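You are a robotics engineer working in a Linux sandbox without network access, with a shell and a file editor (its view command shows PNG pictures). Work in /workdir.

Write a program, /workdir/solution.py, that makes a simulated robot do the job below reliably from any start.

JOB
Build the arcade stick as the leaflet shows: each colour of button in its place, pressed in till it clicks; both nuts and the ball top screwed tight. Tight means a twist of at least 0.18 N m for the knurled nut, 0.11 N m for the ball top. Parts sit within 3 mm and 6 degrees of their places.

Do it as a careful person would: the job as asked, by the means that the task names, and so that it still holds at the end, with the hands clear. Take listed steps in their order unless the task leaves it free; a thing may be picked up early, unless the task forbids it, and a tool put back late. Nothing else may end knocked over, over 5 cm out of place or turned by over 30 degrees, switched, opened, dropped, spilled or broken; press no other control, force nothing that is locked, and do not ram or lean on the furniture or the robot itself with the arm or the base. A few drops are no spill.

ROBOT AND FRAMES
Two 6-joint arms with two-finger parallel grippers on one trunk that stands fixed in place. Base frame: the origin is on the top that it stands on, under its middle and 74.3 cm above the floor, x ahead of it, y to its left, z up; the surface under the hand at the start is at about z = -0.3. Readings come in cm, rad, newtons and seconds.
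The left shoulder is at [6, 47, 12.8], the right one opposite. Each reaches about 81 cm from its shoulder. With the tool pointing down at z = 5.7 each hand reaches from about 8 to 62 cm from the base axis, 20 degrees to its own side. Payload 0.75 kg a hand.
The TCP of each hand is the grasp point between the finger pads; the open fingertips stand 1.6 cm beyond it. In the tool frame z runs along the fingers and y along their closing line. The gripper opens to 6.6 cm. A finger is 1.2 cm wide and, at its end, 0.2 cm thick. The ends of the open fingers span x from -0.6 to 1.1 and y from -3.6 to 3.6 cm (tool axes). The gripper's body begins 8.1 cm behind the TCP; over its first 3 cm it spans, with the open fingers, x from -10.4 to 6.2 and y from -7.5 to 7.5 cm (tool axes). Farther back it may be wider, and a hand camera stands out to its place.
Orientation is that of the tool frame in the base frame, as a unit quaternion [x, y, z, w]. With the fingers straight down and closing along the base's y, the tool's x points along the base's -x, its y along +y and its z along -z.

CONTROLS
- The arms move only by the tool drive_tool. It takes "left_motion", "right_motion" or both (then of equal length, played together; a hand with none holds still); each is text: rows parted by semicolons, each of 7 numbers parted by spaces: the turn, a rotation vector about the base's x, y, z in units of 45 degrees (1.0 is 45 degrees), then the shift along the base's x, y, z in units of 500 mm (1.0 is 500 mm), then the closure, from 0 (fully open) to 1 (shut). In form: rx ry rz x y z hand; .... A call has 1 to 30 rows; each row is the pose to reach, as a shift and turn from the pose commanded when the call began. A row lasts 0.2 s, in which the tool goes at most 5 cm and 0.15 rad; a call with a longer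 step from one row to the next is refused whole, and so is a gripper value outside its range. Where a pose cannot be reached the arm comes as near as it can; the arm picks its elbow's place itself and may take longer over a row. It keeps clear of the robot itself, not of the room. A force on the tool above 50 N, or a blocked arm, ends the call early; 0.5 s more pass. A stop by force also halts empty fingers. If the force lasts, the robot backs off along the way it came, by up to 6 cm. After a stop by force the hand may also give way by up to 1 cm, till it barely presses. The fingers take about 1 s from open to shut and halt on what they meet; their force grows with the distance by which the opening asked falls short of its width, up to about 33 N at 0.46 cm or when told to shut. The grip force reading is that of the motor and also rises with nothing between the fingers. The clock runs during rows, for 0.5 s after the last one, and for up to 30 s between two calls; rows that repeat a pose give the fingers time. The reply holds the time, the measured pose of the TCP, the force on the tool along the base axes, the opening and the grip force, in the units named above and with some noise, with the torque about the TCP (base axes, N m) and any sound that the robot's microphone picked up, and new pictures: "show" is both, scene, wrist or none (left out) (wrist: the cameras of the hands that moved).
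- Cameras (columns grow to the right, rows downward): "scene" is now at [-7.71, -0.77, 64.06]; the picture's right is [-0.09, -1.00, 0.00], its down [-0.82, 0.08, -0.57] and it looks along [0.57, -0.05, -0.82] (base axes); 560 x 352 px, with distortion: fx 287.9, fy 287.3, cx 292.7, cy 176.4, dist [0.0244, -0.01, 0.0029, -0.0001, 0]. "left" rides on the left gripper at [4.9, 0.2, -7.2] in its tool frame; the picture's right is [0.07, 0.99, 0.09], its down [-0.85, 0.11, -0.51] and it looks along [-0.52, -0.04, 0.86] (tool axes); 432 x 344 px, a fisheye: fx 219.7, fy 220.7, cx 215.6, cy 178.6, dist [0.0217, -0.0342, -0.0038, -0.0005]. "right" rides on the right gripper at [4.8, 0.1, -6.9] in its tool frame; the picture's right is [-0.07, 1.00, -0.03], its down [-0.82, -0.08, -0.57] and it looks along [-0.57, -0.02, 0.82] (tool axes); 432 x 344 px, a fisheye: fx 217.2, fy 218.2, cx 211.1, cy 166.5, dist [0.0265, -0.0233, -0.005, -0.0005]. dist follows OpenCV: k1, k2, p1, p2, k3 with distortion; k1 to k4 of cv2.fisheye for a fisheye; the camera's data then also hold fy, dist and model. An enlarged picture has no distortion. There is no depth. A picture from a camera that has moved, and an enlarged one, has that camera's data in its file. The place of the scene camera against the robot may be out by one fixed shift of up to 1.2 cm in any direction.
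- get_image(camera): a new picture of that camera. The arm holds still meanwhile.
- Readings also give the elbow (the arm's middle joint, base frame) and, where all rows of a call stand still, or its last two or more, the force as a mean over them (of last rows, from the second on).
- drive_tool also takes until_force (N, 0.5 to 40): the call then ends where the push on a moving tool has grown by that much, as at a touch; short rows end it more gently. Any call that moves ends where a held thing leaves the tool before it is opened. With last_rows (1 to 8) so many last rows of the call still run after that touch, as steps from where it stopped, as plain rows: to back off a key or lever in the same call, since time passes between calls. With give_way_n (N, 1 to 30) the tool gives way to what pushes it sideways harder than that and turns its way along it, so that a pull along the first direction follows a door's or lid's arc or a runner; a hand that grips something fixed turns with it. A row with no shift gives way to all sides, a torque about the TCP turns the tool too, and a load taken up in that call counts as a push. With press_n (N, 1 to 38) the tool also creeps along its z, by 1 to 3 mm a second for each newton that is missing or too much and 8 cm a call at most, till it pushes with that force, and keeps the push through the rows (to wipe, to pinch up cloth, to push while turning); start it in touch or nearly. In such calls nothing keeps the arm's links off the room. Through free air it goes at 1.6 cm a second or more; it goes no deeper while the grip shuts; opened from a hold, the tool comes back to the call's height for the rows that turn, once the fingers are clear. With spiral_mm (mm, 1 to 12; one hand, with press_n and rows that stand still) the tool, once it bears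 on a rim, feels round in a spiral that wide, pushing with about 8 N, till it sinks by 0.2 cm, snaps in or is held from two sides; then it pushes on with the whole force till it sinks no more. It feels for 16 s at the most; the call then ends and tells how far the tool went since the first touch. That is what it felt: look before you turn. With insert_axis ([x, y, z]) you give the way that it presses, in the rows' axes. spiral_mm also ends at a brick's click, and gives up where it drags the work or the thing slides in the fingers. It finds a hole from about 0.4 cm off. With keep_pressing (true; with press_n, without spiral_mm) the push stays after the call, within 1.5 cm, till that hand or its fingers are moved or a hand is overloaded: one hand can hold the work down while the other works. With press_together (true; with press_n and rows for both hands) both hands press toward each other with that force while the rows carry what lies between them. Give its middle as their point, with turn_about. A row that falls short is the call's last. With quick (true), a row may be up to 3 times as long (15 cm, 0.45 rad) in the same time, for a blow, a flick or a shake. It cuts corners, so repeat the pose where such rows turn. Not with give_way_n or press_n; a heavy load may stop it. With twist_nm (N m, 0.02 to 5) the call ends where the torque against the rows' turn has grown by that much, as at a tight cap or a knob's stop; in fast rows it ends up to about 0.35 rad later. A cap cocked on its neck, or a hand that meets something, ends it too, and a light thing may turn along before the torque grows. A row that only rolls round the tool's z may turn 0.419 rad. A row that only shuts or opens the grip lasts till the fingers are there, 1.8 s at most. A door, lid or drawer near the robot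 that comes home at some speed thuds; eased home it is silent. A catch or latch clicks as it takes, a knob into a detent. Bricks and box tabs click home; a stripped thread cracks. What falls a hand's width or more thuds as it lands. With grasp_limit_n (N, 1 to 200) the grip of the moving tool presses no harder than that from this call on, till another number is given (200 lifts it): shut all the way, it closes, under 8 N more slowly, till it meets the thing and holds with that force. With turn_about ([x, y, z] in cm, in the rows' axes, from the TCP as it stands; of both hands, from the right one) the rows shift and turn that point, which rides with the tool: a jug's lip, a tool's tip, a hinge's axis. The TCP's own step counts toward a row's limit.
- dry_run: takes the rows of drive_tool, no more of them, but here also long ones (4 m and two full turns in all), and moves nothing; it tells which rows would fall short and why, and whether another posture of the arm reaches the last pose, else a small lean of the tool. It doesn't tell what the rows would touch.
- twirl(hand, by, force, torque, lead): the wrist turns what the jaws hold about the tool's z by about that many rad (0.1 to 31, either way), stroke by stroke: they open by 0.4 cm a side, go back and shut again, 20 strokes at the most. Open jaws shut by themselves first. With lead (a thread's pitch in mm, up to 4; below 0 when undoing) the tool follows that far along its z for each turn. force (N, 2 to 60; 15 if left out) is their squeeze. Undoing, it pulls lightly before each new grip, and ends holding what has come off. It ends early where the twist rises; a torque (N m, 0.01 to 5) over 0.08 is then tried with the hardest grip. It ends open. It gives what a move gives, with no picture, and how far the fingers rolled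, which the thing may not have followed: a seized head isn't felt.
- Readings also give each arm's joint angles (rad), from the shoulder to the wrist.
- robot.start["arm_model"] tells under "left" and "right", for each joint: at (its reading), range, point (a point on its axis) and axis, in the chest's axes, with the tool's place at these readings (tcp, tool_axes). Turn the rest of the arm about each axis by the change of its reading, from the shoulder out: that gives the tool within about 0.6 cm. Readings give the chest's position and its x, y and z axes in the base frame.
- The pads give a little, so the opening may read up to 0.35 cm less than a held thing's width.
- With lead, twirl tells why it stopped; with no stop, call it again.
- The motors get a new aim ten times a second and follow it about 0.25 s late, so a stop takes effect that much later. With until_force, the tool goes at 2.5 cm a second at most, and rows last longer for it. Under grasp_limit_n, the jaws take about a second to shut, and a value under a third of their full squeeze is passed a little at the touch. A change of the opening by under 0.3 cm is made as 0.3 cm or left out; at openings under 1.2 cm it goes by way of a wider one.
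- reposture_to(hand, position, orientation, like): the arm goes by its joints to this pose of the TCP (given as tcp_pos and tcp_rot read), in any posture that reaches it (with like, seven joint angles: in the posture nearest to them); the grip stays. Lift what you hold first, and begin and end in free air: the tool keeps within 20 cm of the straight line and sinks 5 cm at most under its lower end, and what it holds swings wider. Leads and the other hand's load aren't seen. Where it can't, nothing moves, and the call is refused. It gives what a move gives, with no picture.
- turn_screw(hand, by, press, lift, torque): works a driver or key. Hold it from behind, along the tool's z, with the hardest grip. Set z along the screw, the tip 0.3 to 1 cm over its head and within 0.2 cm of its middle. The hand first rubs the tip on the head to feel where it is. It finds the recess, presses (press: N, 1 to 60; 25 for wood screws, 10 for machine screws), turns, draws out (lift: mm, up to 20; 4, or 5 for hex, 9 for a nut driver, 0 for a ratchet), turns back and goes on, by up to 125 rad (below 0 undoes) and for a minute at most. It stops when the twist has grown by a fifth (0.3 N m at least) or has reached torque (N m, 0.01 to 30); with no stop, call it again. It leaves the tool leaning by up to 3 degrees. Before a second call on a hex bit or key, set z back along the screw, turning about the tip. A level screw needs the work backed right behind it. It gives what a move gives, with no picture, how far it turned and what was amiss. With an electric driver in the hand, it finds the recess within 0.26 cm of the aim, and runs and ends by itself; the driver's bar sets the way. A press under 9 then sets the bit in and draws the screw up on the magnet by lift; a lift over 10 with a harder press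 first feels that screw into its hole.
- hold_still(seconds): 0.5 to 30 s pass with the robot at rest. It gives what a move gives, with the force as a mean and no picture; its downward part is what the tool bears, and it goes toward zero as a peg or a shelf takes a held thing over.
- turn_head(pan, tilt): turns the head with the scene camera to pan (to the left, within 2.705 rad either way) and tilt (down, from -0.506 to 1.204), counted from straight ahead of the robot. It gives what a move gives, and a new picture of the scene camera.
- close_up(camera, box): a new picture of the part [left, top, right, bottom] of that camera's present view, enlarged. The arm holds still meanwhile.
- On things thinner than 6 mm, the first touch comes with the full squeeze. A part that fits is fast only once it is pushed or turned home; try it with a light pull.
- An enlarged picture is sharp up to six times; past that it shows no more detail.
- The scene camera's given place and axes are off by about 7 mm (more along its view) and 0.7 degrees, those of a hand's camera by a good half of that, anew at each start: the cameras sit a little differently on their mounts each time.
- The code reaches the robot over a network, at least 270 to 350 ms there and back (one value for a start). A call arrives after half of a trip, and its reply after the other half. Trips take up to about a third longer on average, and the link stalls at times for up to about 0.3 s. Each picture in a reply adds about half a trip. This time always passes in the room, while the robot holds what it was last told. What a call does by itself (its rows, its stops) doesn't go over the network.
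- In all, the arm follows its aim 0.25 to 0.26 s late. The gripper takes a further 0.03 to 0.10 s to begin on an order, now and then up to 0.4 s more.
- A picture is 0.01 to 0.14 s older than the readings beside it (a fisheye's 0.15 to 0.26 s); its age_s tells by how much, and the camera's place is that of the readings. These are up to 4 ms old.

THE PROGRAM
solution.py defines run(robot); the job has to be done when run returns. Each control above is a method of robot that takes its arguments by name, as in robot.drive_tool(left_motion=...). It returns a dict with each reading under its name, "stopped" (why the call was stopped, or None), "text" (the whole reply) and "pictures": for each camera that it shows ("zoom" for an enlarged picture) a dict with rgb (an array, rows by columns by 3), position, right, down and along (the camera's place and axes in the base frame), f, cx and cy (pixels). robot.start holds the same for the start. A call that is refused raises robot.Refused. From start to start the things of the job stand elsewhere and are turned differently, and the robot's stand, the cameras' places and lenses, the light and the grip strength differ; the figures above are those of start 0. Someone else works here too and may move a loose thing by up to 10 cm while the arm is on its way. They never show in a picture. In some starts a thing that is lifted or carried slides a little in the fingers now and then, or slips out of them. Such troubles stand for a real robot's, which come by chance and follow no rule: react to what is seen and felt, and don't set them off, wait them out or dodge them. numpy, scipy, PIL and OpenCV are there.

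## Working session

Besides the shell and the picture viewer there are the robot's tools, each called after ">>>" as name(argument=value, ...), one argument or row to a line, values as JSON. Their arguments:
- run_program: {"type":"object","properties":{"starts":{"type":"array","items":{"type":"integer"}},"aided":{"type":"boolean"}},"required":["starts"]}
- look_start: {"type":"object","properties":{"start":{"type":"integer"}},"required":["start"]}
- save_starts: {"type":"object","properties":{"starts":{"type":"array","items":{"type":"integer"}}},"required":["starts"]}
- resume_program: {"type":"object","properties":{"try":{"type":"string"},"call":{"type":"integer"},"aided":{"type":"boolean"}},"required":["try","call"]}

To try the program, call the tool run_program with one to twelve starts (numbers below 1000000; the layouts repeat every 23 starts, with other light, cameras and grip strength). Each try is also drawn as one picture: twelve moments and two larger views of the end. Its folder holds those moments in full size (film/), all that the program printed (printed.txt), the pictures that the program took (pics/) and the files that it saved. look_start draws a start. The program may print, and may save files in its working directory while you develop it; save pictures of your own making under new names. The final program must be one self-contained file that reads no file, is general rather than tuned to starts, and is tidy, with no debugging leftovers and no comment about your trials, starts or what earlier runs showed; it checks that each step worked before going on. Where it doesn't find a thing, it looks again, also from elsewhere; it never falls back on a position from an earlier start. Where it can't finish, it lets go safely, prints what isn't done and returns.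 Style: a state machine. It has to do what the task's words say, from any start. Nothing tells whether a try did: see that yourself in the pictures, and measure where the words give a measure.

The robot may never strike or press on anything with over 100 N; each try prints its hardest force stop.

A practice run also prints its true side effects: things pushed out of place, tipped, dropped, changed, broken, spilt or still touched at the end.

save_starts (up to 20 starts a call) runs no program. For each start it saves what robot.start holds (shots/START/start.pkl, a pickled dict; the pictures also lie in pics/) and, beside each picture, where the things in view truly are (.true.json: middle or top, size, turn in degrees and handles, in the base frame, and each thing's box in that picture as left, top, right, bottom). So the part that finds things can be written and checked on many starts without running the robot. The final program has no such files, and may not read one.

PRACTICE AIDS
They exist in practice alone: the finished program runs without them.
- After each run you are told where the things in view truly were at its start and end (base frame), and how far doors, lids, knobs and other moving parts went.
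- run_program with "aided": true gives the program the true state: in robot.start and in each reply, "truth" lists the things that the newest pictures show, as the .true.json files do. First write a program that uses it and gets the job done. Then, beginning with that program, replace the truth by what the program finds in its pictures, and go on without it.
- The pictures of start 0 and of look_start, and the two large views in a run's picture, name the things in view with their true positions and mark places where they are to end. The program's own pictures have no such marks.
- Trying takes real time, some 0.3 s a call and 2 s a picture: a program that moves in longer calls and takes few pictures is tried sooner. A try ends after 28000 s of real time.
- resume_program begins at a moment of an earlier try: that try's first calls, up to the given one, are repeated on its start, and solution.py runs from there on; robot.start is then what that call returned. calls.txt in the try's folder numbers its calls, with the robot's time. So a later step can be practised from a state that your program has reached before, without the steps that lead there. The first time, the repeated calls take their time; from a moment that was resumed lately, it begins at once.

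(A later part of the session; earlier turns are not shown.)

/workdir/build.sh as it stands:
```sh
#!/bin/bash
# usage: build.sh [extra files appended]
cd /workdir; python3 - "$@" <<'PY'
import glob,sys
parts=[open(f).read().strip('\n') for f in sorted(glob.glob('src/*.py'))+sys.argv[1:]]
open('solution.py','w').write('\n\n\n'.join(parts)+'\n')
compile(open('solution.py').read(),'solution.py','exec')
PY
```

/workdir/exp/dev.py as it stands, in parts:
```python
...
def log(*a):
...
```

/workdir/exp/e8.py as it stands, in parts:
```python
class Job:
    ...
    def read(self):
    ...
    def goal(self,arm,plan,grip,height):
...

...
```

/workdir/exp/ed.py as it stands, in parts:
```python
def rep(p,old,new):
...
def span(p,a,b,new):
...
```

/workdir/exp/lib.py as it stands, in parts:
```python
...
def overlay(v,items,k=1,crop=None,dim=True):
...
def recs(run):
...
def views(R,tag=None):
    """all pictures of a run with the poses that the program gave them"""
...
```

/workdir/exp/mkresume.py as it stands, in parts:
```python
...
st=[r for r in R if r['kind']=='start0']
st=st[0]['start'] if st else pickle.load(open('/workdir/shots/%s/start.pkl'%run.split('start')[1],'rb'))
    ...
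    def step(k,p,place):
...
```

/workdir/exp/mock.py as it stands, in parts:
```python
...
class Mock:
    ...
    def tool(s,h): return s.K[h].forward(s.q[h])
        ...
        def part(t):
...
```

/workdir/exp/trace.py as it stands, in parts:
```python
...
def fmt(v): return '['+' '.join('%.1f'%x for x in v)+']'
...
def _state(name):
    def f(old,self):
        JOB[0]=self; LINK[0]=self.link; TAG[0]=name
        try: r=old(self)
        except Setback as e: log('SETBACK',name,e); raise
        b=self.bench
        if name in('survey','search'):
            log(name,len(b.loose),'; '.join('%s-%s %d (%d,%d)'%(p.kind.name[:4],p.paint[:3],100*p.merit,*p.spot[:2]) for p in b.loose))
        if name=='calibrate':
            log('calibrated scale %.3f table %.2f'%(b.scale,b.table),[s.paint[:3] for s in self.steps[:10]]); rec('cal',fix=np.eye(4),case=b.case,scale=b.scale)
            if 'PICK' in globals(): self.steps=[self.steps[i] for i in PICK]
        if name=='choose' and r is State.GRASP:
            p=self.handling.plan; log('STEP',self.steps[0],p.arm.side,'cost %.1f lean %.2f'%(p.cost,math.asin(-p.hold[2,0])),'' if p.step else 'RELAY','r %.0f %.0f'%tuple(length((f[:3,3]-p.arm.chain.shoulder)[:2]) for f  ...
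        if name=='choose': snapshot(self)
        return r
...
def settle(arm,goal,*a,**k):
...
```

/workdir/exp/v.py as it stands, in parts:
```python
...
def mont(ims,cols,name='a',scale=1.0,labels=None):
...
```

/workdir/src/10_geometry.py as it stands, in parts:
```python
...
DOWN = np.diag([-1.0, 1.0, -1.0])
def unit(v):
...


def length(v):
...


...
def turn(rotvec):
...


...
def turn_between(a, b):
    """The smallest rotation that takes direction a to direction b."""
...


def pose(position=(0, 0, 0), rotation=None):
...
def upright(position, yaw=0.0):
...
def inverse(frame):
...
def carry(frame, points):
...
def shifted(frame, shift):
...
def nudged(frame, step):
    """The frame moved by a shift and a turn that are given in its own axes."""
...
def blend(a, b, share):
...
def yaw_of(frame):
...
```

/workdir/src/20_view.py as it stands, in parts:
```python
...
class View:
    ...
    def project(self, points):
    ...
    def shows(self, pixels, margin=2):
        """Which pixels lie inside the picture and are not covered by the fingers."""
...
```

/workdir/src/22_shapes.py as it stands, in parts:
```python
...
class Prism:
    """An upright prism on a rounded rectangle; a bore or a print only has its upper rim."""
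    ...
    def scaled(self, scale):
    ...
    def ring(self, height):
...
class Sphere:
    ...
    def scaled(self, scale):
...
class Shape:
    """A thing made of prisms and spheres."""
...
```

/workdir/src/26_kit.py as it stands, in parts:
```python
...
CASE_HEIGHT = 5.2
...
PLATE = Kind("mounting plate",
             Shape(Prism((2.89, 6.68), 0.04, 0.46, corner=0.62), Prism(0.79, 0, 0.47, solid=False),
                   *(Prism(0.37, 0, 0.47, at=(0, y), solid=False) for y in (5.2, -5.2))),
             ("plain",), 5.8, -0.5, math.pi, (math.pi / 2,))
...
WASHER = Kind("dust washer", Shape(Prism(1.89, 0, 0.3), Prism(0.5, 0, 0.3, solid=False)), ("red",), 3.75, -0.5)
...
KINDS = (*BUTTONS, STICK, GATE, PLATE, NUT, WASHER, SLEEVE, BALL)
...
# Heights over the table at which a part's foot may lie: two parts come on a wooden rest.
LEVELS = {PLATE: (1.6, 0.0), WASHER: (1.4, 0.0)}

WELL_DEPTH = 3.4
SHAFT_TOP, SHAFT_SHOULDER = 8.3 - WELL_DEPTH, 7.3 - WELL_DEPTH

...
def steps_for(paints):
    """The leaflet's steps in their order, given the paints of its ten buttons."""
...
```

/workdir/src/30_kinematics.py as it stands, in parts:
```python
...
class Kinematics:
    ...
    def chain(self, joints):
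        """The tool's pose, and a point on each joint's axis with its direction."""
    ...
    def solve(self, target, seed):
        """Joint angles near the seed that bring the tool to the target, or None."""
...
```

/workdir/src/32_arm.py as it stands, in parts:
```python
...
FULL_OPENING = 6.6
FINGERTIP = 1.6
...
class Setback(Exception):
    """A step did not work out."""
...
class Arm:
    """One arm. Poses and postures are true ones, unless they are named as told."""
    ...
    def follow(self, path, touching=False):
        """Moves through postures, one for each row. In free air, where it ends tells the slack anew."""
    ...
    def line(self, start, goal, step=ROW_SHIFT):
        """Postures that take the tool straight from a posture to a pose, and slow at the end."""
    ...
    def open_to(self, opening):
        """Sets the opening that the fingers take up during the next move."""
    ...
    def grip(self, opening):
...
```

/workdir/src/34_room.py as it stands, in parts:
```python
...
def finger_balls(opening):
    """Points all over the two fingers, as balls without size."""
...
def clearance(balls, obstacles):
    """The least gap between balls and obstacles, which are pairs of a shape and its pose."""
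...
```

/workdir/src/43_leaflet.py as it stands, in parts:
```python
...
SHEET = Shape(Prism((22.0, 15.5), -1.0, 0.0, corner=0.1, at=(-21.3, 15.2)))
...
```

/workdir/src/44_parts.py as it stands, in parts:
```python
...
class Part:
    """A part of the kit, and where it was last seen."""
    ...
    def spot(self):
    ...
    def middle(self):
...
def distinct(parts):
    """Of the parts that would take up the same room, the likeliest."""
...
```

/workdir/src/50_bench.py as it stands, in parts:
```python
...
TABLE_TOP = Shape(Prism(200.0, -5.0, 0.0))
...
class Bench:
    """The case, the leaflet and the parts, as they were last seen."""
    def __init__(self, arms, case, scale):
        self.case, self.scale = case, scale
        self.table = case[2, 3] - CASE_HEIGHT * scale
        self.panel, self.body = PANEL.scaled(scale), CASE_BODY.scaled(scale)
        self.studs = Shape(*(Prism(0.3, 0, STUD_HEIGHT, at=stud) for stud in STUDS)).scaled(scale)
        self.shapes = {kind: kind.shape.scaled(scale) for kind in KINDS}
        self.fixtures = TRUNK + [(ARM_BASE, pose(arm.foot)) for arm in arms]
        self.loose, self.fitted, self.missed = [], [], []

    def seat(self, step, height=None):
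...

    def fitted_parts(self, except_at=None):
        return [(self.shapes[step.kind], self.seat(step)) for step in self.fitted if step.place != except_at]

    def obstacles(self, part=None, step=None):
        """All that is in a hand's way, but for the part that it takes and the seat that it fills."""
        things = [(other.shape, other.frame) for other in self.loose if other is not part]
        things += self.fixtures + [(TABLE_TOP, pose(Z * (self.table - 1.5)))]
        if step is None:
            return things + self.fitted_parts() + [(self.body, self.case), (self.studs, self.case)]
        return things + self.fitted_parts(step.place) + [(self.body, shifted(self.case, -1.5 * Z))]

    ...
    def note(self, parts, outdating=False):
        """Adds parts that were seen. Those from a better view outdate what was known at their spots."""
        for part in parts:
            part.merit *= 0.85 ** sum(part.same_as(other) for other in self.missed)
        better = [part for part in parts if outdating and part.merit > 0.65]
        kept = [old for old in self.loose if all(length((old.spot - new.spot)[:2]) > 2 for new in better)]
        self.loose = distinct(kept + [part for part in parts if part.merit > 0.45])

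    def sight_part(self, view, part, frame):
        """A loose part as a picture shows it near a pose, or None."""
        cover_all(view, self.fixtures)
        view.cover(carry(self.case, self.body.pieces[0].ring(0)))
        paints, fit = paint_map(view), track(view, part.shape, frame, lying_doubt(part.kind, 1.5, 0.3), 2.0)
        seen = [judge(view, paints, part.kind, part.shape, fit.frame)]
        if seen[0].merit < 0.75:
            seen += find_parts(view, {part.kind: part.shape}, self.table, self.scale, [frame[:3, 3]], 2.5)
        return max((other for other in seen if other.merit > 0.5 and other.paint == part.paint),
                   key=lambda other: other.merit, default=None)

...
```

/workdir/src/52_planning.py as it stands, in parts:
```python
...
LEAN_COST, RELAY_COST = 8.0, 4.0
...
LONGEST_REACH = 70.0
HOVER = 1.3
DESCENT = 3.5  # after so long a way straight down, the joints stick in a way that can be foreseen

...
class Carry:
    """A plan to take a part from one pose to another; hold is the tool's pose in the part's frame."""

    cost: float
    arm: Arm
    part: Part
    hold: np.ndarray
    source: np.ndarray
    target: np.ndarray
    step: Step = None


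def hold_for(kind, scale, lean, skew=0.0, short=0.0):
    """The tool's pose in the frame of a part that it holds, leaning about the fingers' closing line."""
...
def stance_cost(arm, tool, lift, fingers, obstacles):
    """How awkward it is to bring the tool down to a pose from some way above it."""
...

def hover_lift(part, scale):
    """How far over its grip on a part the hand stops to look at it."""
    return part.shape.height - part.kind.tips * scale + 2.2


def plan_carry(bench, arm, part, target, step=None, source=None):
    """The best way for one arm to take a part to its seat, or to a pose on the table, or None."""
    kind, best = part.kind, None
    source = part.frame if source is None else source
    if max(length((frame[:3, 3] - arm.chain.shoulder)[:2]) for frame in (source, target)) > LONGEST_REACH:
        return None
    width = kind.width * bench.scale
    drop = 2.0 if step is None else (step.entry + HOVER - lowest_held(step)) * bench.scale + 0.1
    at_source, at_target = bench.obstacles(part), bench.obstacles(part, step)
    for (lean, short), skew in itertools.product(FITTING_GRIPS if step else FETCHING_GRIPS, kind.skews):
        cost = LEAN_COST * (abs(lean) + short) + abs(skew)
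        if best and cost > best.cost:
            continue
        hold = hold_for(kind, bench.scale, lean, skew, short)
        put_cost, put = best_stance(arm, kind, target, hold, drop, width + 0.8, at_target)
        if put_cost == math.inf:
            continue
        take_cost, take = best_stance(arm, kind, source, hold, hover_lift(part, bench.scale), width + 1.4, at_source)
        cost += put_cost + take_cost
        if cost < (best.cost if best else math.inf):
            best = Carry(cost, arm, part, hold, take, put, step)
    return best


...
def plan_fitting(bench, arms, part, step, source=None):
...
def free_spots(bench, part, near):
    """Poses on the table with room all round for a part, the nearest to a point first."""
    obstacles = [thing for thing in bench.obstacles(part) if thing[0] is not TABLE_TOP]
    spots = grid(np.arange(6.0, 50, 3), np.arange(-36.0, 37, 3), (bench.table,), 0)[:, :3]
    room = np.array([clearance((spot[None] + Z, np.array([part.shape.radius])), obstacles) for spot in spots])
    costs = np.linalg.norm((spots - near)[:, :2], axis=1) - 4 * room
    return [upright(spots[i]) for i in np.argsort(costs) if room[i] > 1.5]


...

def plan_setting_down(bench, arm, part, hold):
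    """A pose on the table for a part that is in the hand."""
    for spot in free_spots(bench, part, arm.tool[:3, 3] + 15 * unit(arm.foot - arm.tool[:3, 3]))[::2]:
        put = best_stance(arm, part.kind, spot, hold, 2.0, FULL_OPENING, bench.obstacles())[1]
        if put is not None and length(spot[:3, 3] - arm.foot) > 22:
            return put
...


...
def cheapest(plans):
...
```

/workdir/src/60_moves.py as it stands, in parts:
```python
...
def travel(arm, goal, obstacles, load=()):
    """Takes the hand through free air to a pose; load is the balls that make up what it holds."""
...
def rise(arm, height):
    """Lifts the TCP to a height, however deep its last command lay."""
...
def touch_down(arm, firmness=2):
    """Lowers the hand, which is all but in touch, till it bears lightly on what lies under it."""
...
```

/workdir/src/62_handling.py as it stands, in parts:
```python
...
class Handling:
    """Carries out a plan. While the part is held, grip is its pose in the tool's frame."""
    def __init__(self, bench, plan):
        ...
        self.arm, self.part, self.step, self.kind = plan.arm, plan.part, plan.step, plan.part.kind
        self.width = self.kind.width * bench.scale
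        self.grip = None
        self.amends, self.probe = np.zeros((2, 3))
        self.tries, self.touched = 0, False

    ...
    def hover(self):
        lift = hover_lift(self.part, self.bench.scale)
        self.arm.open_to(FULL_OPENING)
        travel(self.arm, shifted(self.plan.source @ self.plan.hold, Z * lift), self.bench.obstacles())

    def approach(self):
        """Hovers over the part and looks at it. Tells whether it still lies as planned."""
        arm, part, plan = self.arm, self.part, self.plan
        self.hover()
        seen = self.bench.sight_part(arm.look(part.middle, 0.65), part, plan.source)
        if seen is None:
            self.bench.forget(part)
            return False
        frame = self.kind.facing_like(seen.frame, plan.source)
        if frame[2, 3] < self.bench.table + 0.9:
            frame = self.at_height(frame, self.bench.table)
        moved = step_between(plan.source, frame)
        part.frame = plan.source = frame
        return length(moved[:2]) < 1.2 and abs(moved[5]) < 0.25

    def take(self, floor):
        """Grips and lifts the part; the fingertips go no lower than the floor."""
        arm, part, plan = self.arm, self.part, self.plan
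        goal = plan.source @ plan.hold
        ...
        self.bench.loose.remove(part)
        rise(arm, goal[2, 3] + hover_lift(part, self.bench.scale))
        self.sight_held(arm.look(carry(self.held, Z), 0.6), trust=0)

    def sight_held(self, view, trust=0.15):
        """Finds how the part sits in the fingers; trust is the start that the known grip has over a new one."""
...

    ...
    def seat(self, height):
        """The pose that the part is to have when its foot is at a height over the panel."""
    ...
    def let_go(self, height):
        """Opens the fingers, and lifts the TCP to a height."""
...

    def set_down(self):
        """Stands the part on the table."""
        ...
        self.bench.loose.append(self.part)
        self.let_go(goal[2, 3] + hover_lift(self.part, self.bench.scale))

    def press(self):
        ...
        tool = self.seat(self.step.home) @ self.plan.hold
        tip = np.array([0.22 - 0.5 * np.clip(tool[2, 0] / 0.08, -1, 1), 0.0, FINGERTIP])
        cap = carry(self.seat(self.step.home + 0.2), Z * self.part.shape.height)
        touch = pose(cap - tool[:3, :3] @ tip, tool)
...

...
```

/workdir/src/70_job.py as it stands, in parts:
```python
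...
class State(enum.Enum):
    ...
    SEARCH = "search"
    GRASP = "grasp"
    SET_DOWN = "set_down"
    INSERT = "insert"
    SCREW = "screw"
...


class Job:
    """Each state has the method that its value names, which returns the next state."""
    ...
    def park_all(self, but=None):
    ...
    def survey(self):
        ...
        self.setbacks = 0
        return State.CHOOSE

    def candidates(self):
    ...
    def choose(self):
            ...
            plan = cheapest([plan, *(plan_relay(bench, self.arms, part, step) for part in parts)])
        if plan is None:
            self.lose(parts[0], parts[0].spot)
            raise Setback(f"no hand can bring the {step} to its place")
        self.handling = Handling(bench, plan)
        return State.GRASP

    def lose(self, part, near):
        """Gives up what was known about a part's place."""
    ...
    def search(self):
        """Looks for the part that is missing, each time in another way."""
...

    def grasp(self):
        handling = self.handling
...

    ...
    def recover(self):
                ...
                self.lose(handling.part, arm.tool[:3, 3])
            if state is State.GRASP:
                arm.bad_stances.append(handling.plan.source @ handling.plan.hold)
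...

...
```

View /workdir/pics/a.png

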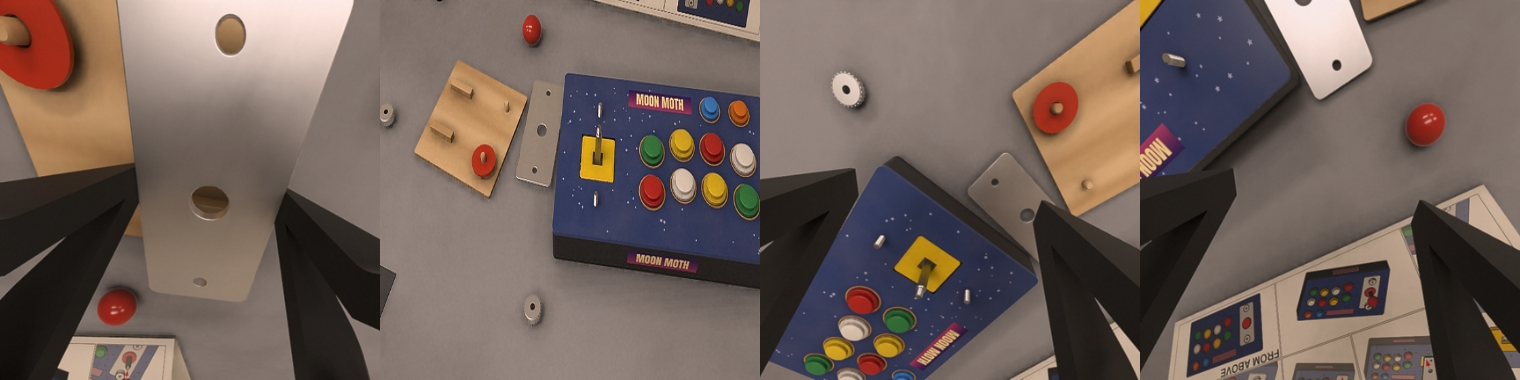

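```bash
cd /workdir/exp; cat > _t.py <<'EOF'
from lib import *
ims=[]
for run in ('033_start87','033_start93','033_start97','033_start102'):
    R=recs(run); S=[r for r in R if r['kind']=='snap'][0]; sc=S['scale']; L={k:f for k,p,f,m in S['loose']}
    if 'dust washer' not in L or 'mounting plate' not in L: print(run,'missing'); continue
    P,W=L['mounting plate'],L['dust washer']; w=carry(inverse(P),W[:3,3])/sc
    if w[0]<0: P=nudged(P,(0,0,0,0,0,math.pi)); w=carry(inverse(P),W[:3,3])/sc
    print(run,w,P[2,3]-S['table'],W[2,3]-S['table']); P[2,3]=S['table']
    V=[v for v in views([q for q in R if q['tag']=='survey' or q['kind']=='cal']) if v.shows(v.project(carry(P,np.array([[-4,-8,0],[12,8,0],[-4,8,0],[12,-8,0.]])))).all()]
    v=max(V,key=lambda v:v.focal[0]); ims.append(overlay(v,[(Shape(Prism((7.2,7.0),0,0.6,corner=0.1,at=(3.7,0))).scaled(sc),P)],k=2,crop=330,dim=False))
mont(ims,4,'a')
EOF
python3 _t.py; cat mkresume.py; sed -n 141,163p ../src/22_shapes.py; sed -n 1,40p ../src/44_parts.py
```

```text
033_start87 [ 8.3  -3.99 -0.19] 1.5653068135387025 1.4145094138760055
033_start93 [ 7.55 -5.76 -0.01] 1.599574508807386 1.5767108287650329
033_start97 [ 8.3  -3.68 -0.5 ] 1.5102791852668564 0.967219667274755
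033_start102 [ 8.22 -4.74 -0.03] 1.6300118897769535 1.5768568282335862
"""mkresume.py run call -> exp/resume.py (append last in the build)"""
import sys,pickle,base64,zlib,numpy as np
from lib import recs
run,n=sys.argv[1],int(sys.argv[2]); R=recs(run); S=[r for r in R if r['kind']=='snap' and r['n']==n][-1]
st=[r for r in R if r['kind']=='start0']
st=st[0]['start'] if st else pickle.load(open('/workdir/shots/%s/start.pkl'%run.split('start')[1],'rb'))
for p in st['pictures'].values(): p['rgb']=np.zeros_like(p['rgb'])
blob=base64.b64encode(zlib.compress(pickle.dumps((st,S)))).decode()
open('/workdir/exp/resume.py','w').write('''import base64,zlib
def restore(robot):
    st,S=pickle.loads(zlib.decompress(base64.b64decode(%r))); now=robot.start; robot.start=st; j=Job(robot); j.link.readings.update(now); LINK[0]=j.link; JOB[0]=j
    for a,v in zip(j.arms,S['arms']): a.offsets,a.mount_error,a.slack,a.closure=v
    j.head.shift,j.head.twist=S['head']; b=j.bench=Bench(j.arms,S['case'],S['scale']); b.table=S['table']; b.fixtures.append((SHEET.scaled(S['sheet'][0]),S['sheet'][1]))
    K={k.name:k for k in KINDS}; b.loose=[Part(K[k],p,b.shapes[K[k]],f,m) for k,p,f,m in S['loose']]
    def step(k,p,place):
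        s=[s for s in steps_for(['x']*10) if s.kind.name==k and s.place==place][0]; s.paint=p; return s
    j.steps=[step(*s) for s in S['steps']]
    b.fitted=[step(*s) for s in S['fitted']]
    j.head.turn(0,1.0); rec('start0',start=st); rec('cal',fix=np.eye(4),case=b.case,scale=b.scale)
    return j
def run(robot):
    try:
        j=restore(robot); j.find_case=lambda: State.CHOOSE
        experiment(j) if 'experiment' in globals() else j.run()
    except Exception: log('CRASH',traceback.format_exc()[-600:]); print('CRASH')
'''%blob)
class Fingers:
    """The two fingers in the tool frame, at a given opening."""

    # Points of one finger: x, the distance outward from its gripping face, z.
    LINES = np.array([[[0.65, 0.0, 1.60], [-0.20, 0.0, 1.60]],
                      [[-0.52, 0.14, 1.51], [-0.93, 0.14, -1.39]],
                      [[0.85, 0.14, 1.51], [1.43, 1.44, -1.39]]])
    BODY = np.array([[0.85, 0.0, 1.6], [-0.4, 0.0, 1.6], [0.85, 0.12, 1.6], [-0.4, 0.12, 1.6],
                     [3.1, 0.0, -4.3], [-1.1, 0.0, -4.3], [3.1, 2.1, -4.3], [-1.1, 2.1, -4.3],
                     [3.1, 0.0, -6.5], [-1.1, 0.0, -6.5], [3.1, 2.1, -6.5], [-1.1, 2.1, -6.5]])

    def __init__(self, opening):
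        self.opening = opening

    def both(self, points):
        return [(points + Y * self.opening / 2) * [1, side, 1] for side in (1, -1)]

    def edges(self, eye):
        counts = (10, 24, 24)
        points = np.vstack([np.linspace(a, b, n) for (a, b), n in zip(self.LINES, counts)])
        along = np.repeat(unit(self.LINES[:, 1] - self.LINES[:, 0]), counts, axis=0)
        points = np.vstack(self.both(points))
        return points, np.vstack([along, along * [1, -1, 1]]), np.zeros(len(points), bool)
# --------------------------------------------------------------------------
# Finding loose parts
# --------------------------------------------------------------------------

PAINTS = ("other", "plain", "black", "red", "orange", "yellow", "green", "blue")
# The range of each colour's hue, and its least saturation.
COLOURS = {"red": (-25, 13, 0.42), "orange": (13, 36, 0.48), "yellow": (36, 80, 0.34),
           "green": (95, 175, 0.28), "blue": (180, 222, 0.42)}


@dataclass(eq=False)
class Part:
    """A part of the kit, and where it was last seen."""

    kind: Kind
    paint: str
    shape: Shape
    frame: np.ndarray
    merit: float = 1.0

    @property
    def spot(self):
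        return self.frame[:3, 3]

    @property
    def middle(self):
        return carry(self.frame, Z * self.shape.height / 2)

    def same_as(self, other):
        return (self.kind, self.paint) == (other.kind, other.paint) and length(self.spot - other.spot) < 1.0


def paints_of(rgb, white):
    """The index in PAINTS for each pixel of an image, given how a plain surface looks in it."""
    hue, saturation, value = cv2.split(cv2.cvtColor((rgb / white).astype(np.float32), cv2.COLOR_RGB2HSV))
    hue = wrap(hue - 120, 360) + 120
    paints = np.where(saturation < 0.24, PAINTS.index("plain"), 0).astype(np.uint8)
    paints[value < 0.42] = PAINTS.index("black")
    for name, (low, high, least) in COLOURS.items():
        paints[(hue > low) & (hue <= high) & (saturation > least) & (saturation * value > 0.13)] = PAINTS.index(name)
```

View /workdir/pics/a.png

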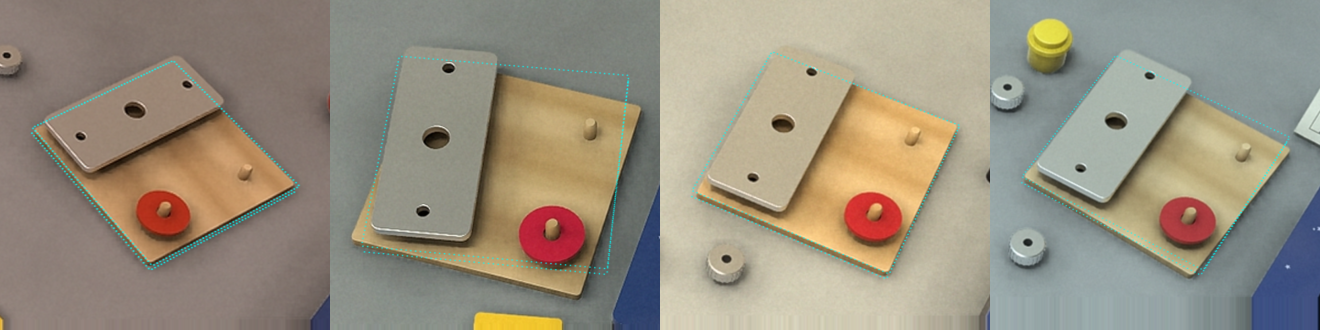

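```bash
cd /workdir; grep -l "left the tool\|has left the fingers" runs/0[12-3]*/log.txt | tr '\n' ' '; echo; for r in 030_start55 032_start71; do grep -B1 -A5 ">> .*left the tool" runs/$r/log.txt | grep -v SETBACK | sed -E 's/search [0-9]+ .*((moun|joys)-pla [89][0-9] \([0-9,-]+\)).*/search \1/' | cut -c1-130; done; sed -n 1,80p src/10_geometry.py | grep -A2 "^def " | grep -v "^--" | head -60
```

```text
runs/018_start12/log.txt runs/019_start0/log.txt runs/019_start11/log.txt runs/022_start4/log.txt runs/024_start7/log.txt runs/025_start13/log.txt runs/025_start18/log.txt runs/028_start23/log.txt runs/028_start25/log.txt runs/028_start30/log.txt runs/028_start35/log.txt runs/030_start55/log.txt runs/032_start71/log.txt runs/032_start77/log.txt runs/032_start87/log.txt runs/033_start102/log.txt runs/033_start87/log.txt 
 456  880.1     settle 1 [-0.4 -0.3 0.1]
 458  884.4   >> drive_tool ['stopped in row 6 (left hand): the held thing left the tool; the commanded pose is now the measured o
 465  896.2 search 6 shaf-bla 96 (38,33); dust-red 87 (33,11); ball-red 85 (14,-29); knur-pla 84 (8,30); moun-pla 75 (36,20); knur
 465  896.2 STEP mounting plate left cost 3.9 lean 0.26  r 41 55
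 467  907.1   hover 0.98 [-4.4 0.2 -1.6 0.3 0.5 -0.2]
 469  911.3     settle 2 [-0.9 0.0 -0.8]
--
 473  917.0   held 0.85 [-0.3 0.2 0.1 -0.3 -0.2 0.1] open 5.84/5.91
 474  921.4   >> drive_tool ['stopped in row 13 (left hand): the held thing left the tool; the commanded pose is now the measured 
 481  934.1 search moun-pla 96 (36,8)
 484  934.1 search 5 shaf-bla 96 (38,33); dust-red 87 (33,11); ball-red 85 (14,-29); knur-pla 84 (8,30); knur-pla 73 (17,0)
 492  966.2 search moun-pla 96 (37,8)
 418  858.0     sink 8 miss [-0.1 -0.3 -0.1] z -0.49 F -0
 419  860.1   >> drive_tool ['stopped in row 4 (left hand): the held thing left the tool; the commanded pose is now the measured o
 424  869.7   case 0.73 306 [0.3 0.0 -0.1 0.1 -0.0 -0.1]
 424  869.7   CHECK -0.01 panel z 5.22 TRUE [1.1 -0.2] z [1.5, 9.8] tilt 0
 424  869.7 STEP square gate left cost 0.1 lean -0.00  r 20 44
 426  875.3   hover 0.99 [2.3 -6.2 0.1 -0.1 -0.6 0.0]
def unit(v):
    v = np.asarray(v, float)
    return v / np.maximum(np.linalg.norm(v, axis=-1, keepdims=True), 1e-12)
def length(v):
    return float(np.linalg.norm(v))

def wrap(angle, period=2 * math.pi):
    return (angle + period / 2) % period - period / 2

def turn(rotvec):
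    return cv2.Rodrigues(np.array(rotvec, float))[0]

def turn_vector(rotation):
    return Rotation.from_matrix(rotation[:3, :3]).as_rotvec()

def turn_between(a, b):
    """The smallest rotation that takes direction a to direction b."""
    axis = np.cross(unit(a), unit(b))
def pose(position=(0, 0, 0), rotation=None):
    result = np.eye(4)
    result[:3, 3] = position
def upright(position, yaw=0.0):
    return pose(position, turn(Z * yaw))

def inverse(frame):
    return pose(-frame[:3, :3].T @ frame[:3, 3], frame[:3, :3].T)

def carry(frame, points):
    return np.asarray(points, float) @ frame[:3, :3].T + frame[:3, 3]

def shifted(frame, shift):
    return pose(frame[:3, 3] + shift, frame)

def nudged(frame, step):
    """The frame moved by a shift and a turn that are given in its own axes."""
    return frame @ pose(step[:3], turn(step[3:6]))
def step_between(a, b):
    """The step with which nudged() takes frame a to frame b."""
    relative = inverse(a) @ b
def blend(a, b, share):
    return nudged(a, step_between(a, b) * share)

def yaw_of(frame):
    return math.atan2(frame[1, 0], frame[0, 0])

def tilt_of(frame):
    return math.acos(min(1.0, max(-1.0, frame[2, 2])))
```

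```bash
cd /workdir; python3 - <<'EOF'
import glob,re
for f in sorted(glob.glob('runs/0[123]*/log.txt')):
    L=open(f).read().split('\n'); kind=''
    for i,l in enumerate(L):
        if 'STEP' in l: kind=l.split('STEP ')[1].split(' cost')[0]
        if ('>>' in l and 'left the tool' in l) or ('has left the fingers' in l):
            nxt=[x for x in L[i+1:i+60] if 'STEP' in x or 'SETBACK' in x][1:3]
            print(f[5:-8],l.split()[0],kind,'|',re.sub(r' +',' ',L[i-1][12:46]),'|',(re.search(r'row \d+',l) or [''])[0],'|',[re.sub(r' +',' ',x[12:45]) for x in nxt])
EOF
```

```text
018_start12 159 knurled nut left |  [('arca', -77.0, -0.2, 0, { | row 7 | []
019_start0 414 joystick unit left |  settle 1 [-1.4 0.2 0.5] | row 7 | ['STEP joystick unit left cost 0.0 ', 'STEP joystick unit right cost 0.1']
019_start0 572 mounting plate right |  settle 3 [-0.5 -0.4 0.3] | row 6 | []
019_start11 634 knurled nut left |  settle 2 [-0.8 0.3 -1.6] | row 14 | ['SETBACK grasp something is in the', 'STEP knurled nut left cost 3.9 le']
019_start11 801 knurled nut left |  settle 2 [0.9 -0.5 0.7] | row 13 | ['SETBACK screw something is in the', 'SETBACK check the case is not whe']
019_start11 814 knurled nut left |  settle 1 [-0.5 0.6 -1.0] | row 14 | ['SETBACK check the case is not whe', 'SETBACK check the case is not whe']
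019_start11 839 knurled nut left |  settle 1 [-1.1 -0.1 -0.0] | row 8 | []
022_start4 375 knurled nut left |  roll 0.36 got 0.345 M 0.09 le | row 4 | ['SETBACK choose no hand can bring ', 'STEP dust washer left cost 0.2 le']
024_start7 111 mounting plate left |  settle 4 [1.6 -0.9 1.2] | row 6 | ['STEP mounting plate left cost 3.8', 'SETBACK insert something is in th']
025_start13 629 knurled nut left |  roll 0.23 got 0.233 M 0.08 le | row 3 | ['STEP knurled nut left cost 2.6 le']
025_start18 865 knurled nut left |  roll 0.21 got 0.231 M 0.05 le | row 4 | ['STEP dust washer left cost 0.1 le', 'STEP shaft sleeve left cost 0.0 l']
028_start23 440 joystick unit left |  settle 1 [-0.4 -0.8 -0.2] | row 7 | ['STEP joystick unit left cost 4.2 ', 'STEP joystick unit right cost 0.1']
028_start25 785 knurled nut left |  roll 0.41 got 0.390 M 0.15 le | row 4 | ['STEP dust washer left cost 0.0 le', 'STEP shaft sleeve left cost 0.0 l']
028_start30 798 knurled nut right |  roll 0.25 got 0.264 M -0.01 l | row 4 | ['SETBACK screw a move was stopped:', 'STEP knurled nut left cost 10.9 l']
028_start30 826 knurled nut right |  roll 0.05 got 0.074 M -0.17 l | row 4 | ['STEP knurled nut left cost 10.9 l', 'SETBACK check the knurled nut is ']
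028_start35 667 knurled nut left |  roll 0.41 got 0.400 M 0.27 le | row 3 | ['STEP knurled nut left cost 2.8 le']
028_start35 901 knurled nut left |  roll 0.36 got 0.358 M 0.16 le | row 4 | ['STEP dust washer left cost 0.0 le', 'STEP shaft sleeve left cost 0.1 l']
030_start55 458 mounting plate left |  settle 1 [-0.4 -0.3 0.1] | row 6 | ['STEP mounting plate left cost 3.9', 'SETBACK insert a move was stopped']
030_start55 474 mounting plate left |  held 0.85 [-0.3 0.2 0.1 -0.3 -0. | row 13 | ['SETBACK choose no hand can bring ', 'SETBACK choose no hand can bring ']
032_start71 419 joystick unit left |  sink 8 miss [-0.1 -0.3 -0.1] z | row 4 | ['STEP square gate left cost 0.1 le', 'STEP mounting plate left cost 1.7']
032_start77 568 knurled nut left | SETBACK insert the knurled nut cat | row 4 | []
032_start87 809 knurled nut left |  roll 0.41 got 0.389 M 0.17 le | row 4 | ['SETBACK screw a move was stopped:', 'SETBACK screw a move was stopped:']
032_start87 823 knurled nut left |  roll 0.41 got 0.399 M 0.14 le | row 4 | ['SETBACK screw a move was stopped:', 'STEP knurled nut left cost 2.8 le']
032_start87 836 knurled nut left |  roll 0.41 got 0.408 M -0.14 l | row 4 | ['STEP knurled nut left cost 2.8 le']
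033_start102 686 knurled nut left |  roll 0.04 got 0.057 M -0.09 l | row 4 | ['STEP knurled nut left cost 2.6 le', 'SETBACK insert the knurled nut ca']
033_start87 472 mounting plate left |  held 0.92 [-0.3 0.5 0.6 0.0 0.1  | row 13 | ['SETBACK choose no hand can bring ', 'SETBACK choose no hand can bring ']
```

```bash
cd /workdir/exp; cat > _e.py <<'EOF'
from ed import *
# the rest
rep('src/26_kit.py','''LEVELS = {PLATE: (1.6, 0.0), WASHER: (1.4, 0.0)}
''','''LEVELS = {PLATE: (1.6, 0.0), WASHER: (1.4, 0.0)}
# The rest and the washer's peg on it, from the point of the table under the plate's middle.
REST, PEG = Shape(Prism(6.9, 0, 0.4, corner=0.2, at=(3.6, 0.0))), np.array([8.3, -4.0, 0.0])
''')
rep('src/50_bench.py','''        self.loose, self.fitted, self.missed = [], [], []
''','''        self.loose, self.fitted, self.missed, self.rests = [], [], [], []
''')
rep('src/50_bench.py','''        """All that is in a hand's way, but for the part that it takes and the seat that it fills."""
        things = [(other.shape, other.frame) for other in self.loose if other is not part]
        things += self.fixtures + [(TABLE_TOP, pose(Z * (self.table - 1.5)))]
''','''        """All that is in a hand's way, but for the part that it takes, its rest, and the seat that it fills."""
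        things = [(other.shape, other.frame) for other in self.loose if other is not part]
        things += self.fixtures + [(TABLE_TOP, pose(Z * (self.table - 1.5)))]
        if part is None or clearance((self.under(part)[None], np.zeros(1)), self.rests) > 0.5:
            things += self.rests
''')
rep('src/50_bench.py','''    def fitted_parts(''','''    def under(self, part):
        return np.r_[part.spot[:2], self.table]

    def fitted_parts(''')
rep('src/50_bench.py','''        self.loose = distinct(kept + [part for part in parts if part.merit > 0.45])
''','''        self.loose = distinct(kept + [part for part in parts if part.merit > 0.45])
        self.rests = self.rests or self.locate_rests()[:1]

    def locate_rests(self):
        """Where the wooden rest must stand to bear a plate and a washer that were seen."""
        rests = []
        for plate, washer in itertools.permutations(self.loose, 2):
            way = (self.under(washer) - self.under(plate)) / self.scale
            if (plate.kind, washer.kind) == (PLATE, WASHER) and abs(length(way) - length(PEG)) < 1:
                rests.append((REST.scaled(self.scale), pose(self.under(plate), turn_between(PEG, way))))
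        return rests
''')
rep('src/52_planning.py','''    obstacles = [thing for thing in bench.obstacles(part) if thing[0] is not TABLE_TOP]
''','''    obstacles = [thing for thing in bench.obstacles(part) if thing[0] is not TABLE_TOP] + bench.rests
''')
# dragging
rep('src/52_planning.py','''    target: np.ndarray
    step: Step = None
''','''    target: np.ndarray
    lift: float  # so far over its hold the hand stops to look at the part
    width: float  # between the fingers; 0 if they stay shut and drag the part
    step: Step = None
''')
span('src/52_planning.py','def hover_lift(','def plan_carry(','')
rep('src/52_planning.py','''    width = kind.width * bench.scale
''','''    width, lift = kind.width * bench.scale, part.shape.height - kind.tips * bench.scale + 2.2
''')
rep('src/52_planning.py','hold, hover_lift(part, bench.scale), width + 1.4','hold, lift, width + 1.4')
rep('src/52_planning.py','Carry(cost, arm, part, hold, take, put, step)','Carry(cost, arm, part, hold, take, put, lift, width, step)')
rep('src/52_planning.py','''def plan_setting_down(''','''def lower_corner(tool):
    """The point of the shut fingertips, in the tool's frame, that meets a level face first."""
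    return np.array([0.22 - 0.5 * np.clip(tool[2, 0] / 0.08, -1, 1), 0.0, FINGERTIP])


def plan_drag(bench, arm, part, target):
    """The best way for one arm to draw the plate to a pose, with a corner of the fingertips in its middle hole."""
    obstacles, plans = bench.obstacles(part), []
    for lean, yaw in itertools.product((-0.38, 0.38), np.arange(16) * math.pi / 8):
        rotation = turn(Z * yaw) @ turn(-Y * lean) @ DOWN
        hold = pose(-rotation @ lower_corner(rotation), rotation)
        cost = sum(stance_cost(arm, frame @ hold, DRAG_LIFT, finger_balls(0.0), obstacles)
                   for frame in (part.frame, blend(part.frame, target, 0.5), target)) / 3
        if cost < math.inf:
            plans.append(Carry(cost, arm, part, hold, part.frame, target, DRAG_LIFT, 0.0))
    return cheapest(plans)


def plan_drawing_out(bench, arms, part, step):
    """The shortest drag that takes the plate from where the fingers have no room to where they have, or None."""
    obstacles = bench.obstacles(part) + bench.rests
    rim = carry(part.frame, part.shape.pieces[0].ring(0.0)) * [1, 1, 0] + Z * (bench.table + 0.2)

    def is_free(shift):
        return clearance((rim + shift + 0.5 * unit(rim.mean(0) - rim), np.zeros(len(rim))), obstacles) > 0

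    ways = [turn(Z * (yaw_of(bench.case) + angle)) @ X for angle in np.arange(16) * math.pi / 8]
    for distance in range(3, 22, 3):
        ways = [way for way in ways if is_free(distance * way)]
        for way in ways:
            target = shifted(part.frame, distance * way)
            onward = plan_fitting(bench, arms, part, step, source=target)
            if onward and onward.cost < RELAY_COST + distance / 3:
                plan = cheapest(plan_drag(bench, arm, part, target) for arm in arms)
                if plan:
                    plan.cost += RELAY_COST / 2 + onward.cost
                    return plan
    return None


def plan_setting_down(''')
rep('src/52_planning.py','''HOVER = 1.3
''','''HOVER, DRAG_LIFT = 1.3, CASE_HEIGHT + 3.0
''')
rep('src/62_handling.py','''        self.width = self.kind.width * bench.scale
        self.grip = None
''','''        self.width, self.grip = plan.width, None
''')
rep('src/62_handling.py','''        lift = hover_lift(self.part, self.bench.scale)
        self.arm.open_to(FULL_OPENING)
        travel(self.arm, shifted(self.plan.source @ self.plan.hold, Z * lift), self.bench.obstacles())
''','''        plan = self.plan
        self.arm.open_to(FULL_OPENING)
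        travel(self.arm, shifted(plan.source @ plan.hold, Z * plan.lift), self.bench.obstacles())
''')
rep('src/62_handling.py','rise(arm, goal[2, 3] + hover_lift(part, self.bench.scale))','rise(arm, goal[2, 3] + plan.lift)')
rep('src/62_handling.py','self.let_go(goal[2, 3] + hover_lift(self.part, self.bench.scale))','self.let_go(goal[2, 3] + self.plan.lift)')
rep('src/62_handling.py','''        tip = np.array([0.22 - 0.5 * np.clip(tool[2, 0] / 0.08, -1, 1), 0.0, FINGERTIP])
''','''        tip = lower_corner(tool)
''')
rep('src/62_handling.py','''    def sight_held(''','''    def drag(self):
        """Draws the plate over the table by its middle hole."""
        arm, plan = self.arm, self.plan
        start, shift = plan.source @ plan.hold, (plan.target - plan.source)[:3, 3] * [1, 1, 0]
        arm.grip(0)
        settle(arm, shifted(start, 0.9 * Z), 0.15, 0.2)
        touch_down(arm, firmness=3)
        bearing = shifted(arm.tool, -0.4 * Z)
        arm.follow(arm.line(arm.chain.solve(bearing, arm.posture), shifted(bearing, shift), 0.6), touching=True)
        self.part.frame = shifted(plan.source, shift)
        rise(arm, start[2, 3] + plan.lift)

    def sight_held(''')
rep('src/70_job.py','''    SET_DOWN = "set_down"
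''','''    DRAG = "drag"
    SET_DOWN = "set_down"
''')
rep('src/70_job.py','''    GRASP = "grasp"
''','''    APPROACH = "approach"
    GRASP = "grasp"
''')
rep('src/70_job.py','''        if plan is None:
            self.lose(parts[0]''','''        if step.kind is PLATE and parts[0].spot[2] < bench.table + 0.9 and (plan is None or plan.cost > RELAY_COST):
            plan = cheapest([plan, plan_drawing_out(bench, self.arms, parts[0], step)])
        if plan is None:
            self.lose(parts[0]''')
rep('src/70_job.py','''        self.handling = Handling(bench, plan)
        return State.GRASP''','''        self.handling = Handling(bench, plan)
        return State.APPROACH''')
span('src/70_job.py','    def grasp(self):','    def set_down(self):','''    def approach(self):
        handling = self.handling
        self.park_all(but=handling.arm)
        self.last_seen, self.searches = handling.part.spot * [1, 1, 0], 0
        if not handling.approach():
            raise Setback(f"the {self.steps[0]} is not where it was")
        return State.GRASP if handling.width else State.DRAG

    def grasp(self):
        self.handling.take(self.bench.table)
        return State.INSERT if self.handling.step else State.SET_DOWN

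    def drag(self):
        self.handling.drag()
        self.lose(self.handling.part, self.handling.part.spot)
        return State.SEARCH

''')
rep('src/70_job.py','            if state is State.GRASP:','            if state in (State.APPROACH, State.GRASP, State.DRAG):')
rep('exp/trace.py',"r is State.GRASP","r is State.APPROACH")
rep('exp/trace.py',"'' if p.step else 'RELAY'","'' if p.step else 'RELAY' if p.width else 'DRAG '+fmt((p.target-p.source)[:2,3])")
EOF
python3 _e.py; grep -n "hover_lift\|GRASP\|'grasp'" *.py ../src/*.py | grep -v "^_e\|^e[0-9]\|^g[0-9]" | cut -c1-150; grep -n "def turn_between" -A6 ../src/10_geometry.py; sed -n 40,72p ../src/30_kinematics.py
```

```text
../src/70_job.py:24:    GRASP = "grasp"
../src/70_job.py:231:        return State.GRASP if handling.width else State.DRAG
../src/70_job.py:332:            if state in (State.APPROACH, State.GRASP, State.DRAG):
30:def turn_between(a, b):
31-    """The smallest rotation that takes direction a to direction b."""
32-    axis = np.cross(unit(a), unit(b))
33-    return turn(unit(axis) * math.atan2(length(axis), unit(a) @ unit(b)))
34-
35-
36-def pose(position=(0, 0, 0), rotation=None):
        tool, points, axes = self.chain(joints)
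        return tool, np.hstack([np.cross(axes, (tool[:3, 3] if point is None else point) - points), axes]).T

    def solve(self, target, seed):
        """Joint angles near the seed that bring the tool to the target, or None."""
        joints = np.array(seed, float)
        for _ in range(40):
            tool, jacobian = self.jacobian(joints)
            miss = np.r_[target[:3, 3] - tool[:3, 3], turn_vector(target[:3, :3] @ tool[:3, :3].T)]
            if length(miss[:3]) < 1e-3 and length(miss[3:]) < 1e-4:
                return joints
            step = np.linalg.lstsq(jacobian, miss, rcond=1e-6)[0]
            joints += step / max(1.0, np.abs(step).max() / 0.4)
            joints[2] = max(joints[2], 0.02)
        return None

    def reach(self, target):
        """Joint angles with the elbow up that reach the target within their limits, or None."""
        wrist = carry(target, self.wrist) - self.shoulder
        cosine = (wrist @ wrist - self.upper**2 - self.fore**2) / (2 * self.upper * self.fore)
        if not -0.97 < cosine < math.cos(STRAIGHTEST_ELBOW):
            return None
        elbow = math.acos(cosine)
        bearing = math.atan2(wrist[1], wrist[0])
        shoulder = math.atan2(length(wrist[:2]), wrist[2]) - elbow / 2
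        roll = wrap(bearing - math.atan2(-target[0, 1], target[1, 1]))
        seed = [bearing * np.sign(self.axes[0, 2]), shoulder, elbow, 0.0, math.pi - shoulder - elbow,
                roll * self.roll_sense]
        joints = self.solve(target, seed)
        if joints is None or abs(joints[3]) > 1.2 or joints[4] < 0.3:
            return None
        inside = np.all((joints > self.limits[:, 0] + 0.12) & (joints < self.limits[:, 1] - 0.12))
        return joints if inside else None
```

```bash
cd /workdir/exp; cat > _e.py <<'EOF'
from ed import *
rep('src/70_job.py','''        self.lose(self.handling.part, self.handling.part.spot)
        return State.SEARCH
''','''        return State.CHOOSE
''')
rep('src/62_handling.py','''        arm.follow(arm.line(arm.chain.solve(bearing, arm.posture), shifted(bearing, shift), 0.6), touching=True)
''','''        down = arm.line(arm.posture, bearing)
        arm.follow(down + arm.line(down[-1], shifted(bearing, shift), 0.6), touching=True)
''')
rep('exp/mkresume.py',"    j.steps=[step(*s)","    b.note([]); j.steps=[step(*s)")
EOF
python3 _e.py; cat > g75.py <<'EOF'
"""plans for a plate dropped at random near the case's end"""
from lib import *
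import time
Arm.admits=lambda s,t,l: True
rng=np.random.default_rng(1)
class Rb: pass
for run in sys.argv[1:]:
    R=recs(run); S=[r for r in R if r['kind']=='snap' and r['steps'] and r['steps'][0][0]=='mounting plate'][0]; rb=Rb(); rb.start=R[0]['start']; j=Job(rb)
    b=j.bench=Bench(j.arms,S['case'],S['scale']); b.table=S['table']; b.fixtures.append((SHEET.scaled(S['sheet'][0]),S['sheet'][1]))
    K={k.name:k for k in KINDS}; b.loose=[Part(K[k],p,b.shapes[K[k]],f,m) for k,p,f,m in S['loose']]; b.note([]); st=steps_for(['x']*10); b.fitted=st[:12]; j.steps=st[12:]
    p=j.candidates()[0]; a=p.spot.copy(); seat=b.seat(st[12])[:3,3]; out=[]
    for k in range(400):
        f=upright([*(a+(seat-a)*rng.random())[:2]+rng.normal(0,2,2),b.table],yaw_of(p.frame)+rng.normal(0,.4)); rim=carry(f,p.shape.pieces[0].ring(0.2)); old=p.frame; p.frame=f
        if clearance((rim,np.zeros(len(rim))),b.obstacles(p)+b.rests)>0.1 and clearance((rim,np.zeros(len(rim))),[(b.body,b.case)])<2:
            t=time.time()
            try: j.choose(); q=j.handling.plan; out.append('%s%.0f/%.0fs'%('fit' if q.step else 'relay' if q.width else 'drag%.0f:'%length((q.target-q.source)[:3,3]),q.cost,time.time()-t))
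            except Setback: out.append('NONE/%.0fs'%(time.time()-t)); b.loose.append(p)
        p.frame=old
        if len(out)==6: break
    print(run,len(b.rests),*out)
EOF
python3 g75.py 033_start{87,72,80,93,97,98,99,102,104,106,107,111} 030_start55
```

```text
033_start87 1 drag3:6/1s drag3:6/1s drag3:6/1s drag3:5/1s drag6:7/1s drag6:7/1s
033_start72 1 drag15:4/1s drag6:7/1s drag12:4/1s drag9:8/1s drag12:4/2s
033_start80 1 drag12:4/1s drag9:9/1s
033_start93 1
033_start97 1
033_start98 1
033_start99 1
033_start102 1
033_start104 1
033_start106 1
033_start107 1 drag6:7/2s drag6:6/2s drag9:5/2s drag9:5/2s
033_start111 1 drag15:7/1s drag12:4/1s
030_start55 1
```

```bash
cd /workdir/exp; python3 mkresume.py 033_start87 464; cat > x_one.py <<'EOF'
def experiment(j):
    j.steps=j.steps[:1]; j.run()
EOF
cd ..; ./build.sh exp/dev.py exp/trace.py exp/x_one.py exp/resume.py; sed -n 470,474p runs/033_start87/calls.txt | cut -c1-100
```

```text
470 891.6 s drive_tool
471 891.9 s close_up
472 896.1 s drive_tool
473 898.1 s drive_tool
474 900.4 s drive_tool
```

>>> resume_program(
  try="033_start87",
  call=474,
  aided=true,
)

```text
start 87: the program ran to its end; ended at 1033 s after 56 calls; force stops 0; side effects: none; picture: runs/034_start87/film.png
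truly, at the start (base frame, cm): arcade stick case middle [37.0, 3.7, 3.2], turned -77.0 degrees; joystick unit middle [18.3, 4.5, 3.8], turned -5.0 degrees; square gate middle [14.6, 30.0, 0.3], turned -177.0 degrees; mounting plate middle [35.2, 36.7, 1.7], turned -95.0 degrees; dust washer middle [30.8, 29.3, 1.4], turned -95.0 degrees; shaft sleeve middle [50.0, 46.8, 1.3], turned 40.0 degrees; knurled nut middle [19.4, 17.1, 0.6], turned -121.0 degrees; knurled nut middle [31.4, 46.3, 0.6], turned 137.0 degrees; ball top middle [49.2, 28.6, 1.5], turned 84.0 degrees; large arcade button middle [59.7, -27.5, 1.3], turned 81.0 degrees; large arcade button middle [65.8, -22.1, 1.3], turned -20.0 degrees; large arcade button middle [61.7, -14.9, 1.3], turned 118.0 degrees; large arcade button middle [32.9, -39.5, 1.3], turned 79.0 degrees; large arcade button middle [9.7, -32.2, 1.3], turned -157.0 degrees; large arcade button middle [8.2, -9.4, 1.3], turned -71.0 degrees; large arcade button middle [53.8, -14.3, 1.3], turned 90.0 degrees
truly, at the end (base frame, cm): arcade stick case middle [37.0, 3.6, 3.2], turned -77.0 degrees; joystick unit middle [34.2, 12.6, 5.5], turned 13.0 degrees; square gate middle [34.1, 12.6, 4.4], turned -168.0 degrees; mounting plate middle [34.2, 12.6, 5.0], turned 103.0 degrees; dust washer middle [30.8, 29.3, 1.4], turned -95.0 degrees; shaft sleeve middle [50.0, 46.8, 1.3], turned 40.0 degrees; knurled nut middle [19.4, 17.1, 0.6], turned -121.0 degrees; knurled nut middle [31.4, 46.3, 0.6], turned 137.0 degrees; ball top middle [49.2, 28.6, 1.5], turned 84.0 degrees; large arcade button middle [37.3, 5.4, 4.3], turned 121.0 degrees; large arcade button middle [36.0, -3.7, 4.3], turned 11.0 degrees; large arcade button middle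 [33.0, 4.5, 4.3], turned 127.0 degrees; large arcade button middle [40.5, -7.1, 4.3], turned 136.0 degrees; large arcade button middle [40.3, -2.7, 4.3], turned -142.0 degrees; large arcade button middle [35.1, 0.5, 4.3], turned -43.0 degrees; large arcade button middle [39.4, 1.5, 4.3], turned 134.0 degrees
APPROACH: the mounting plate is not where it was
The arcade stick is built.
```

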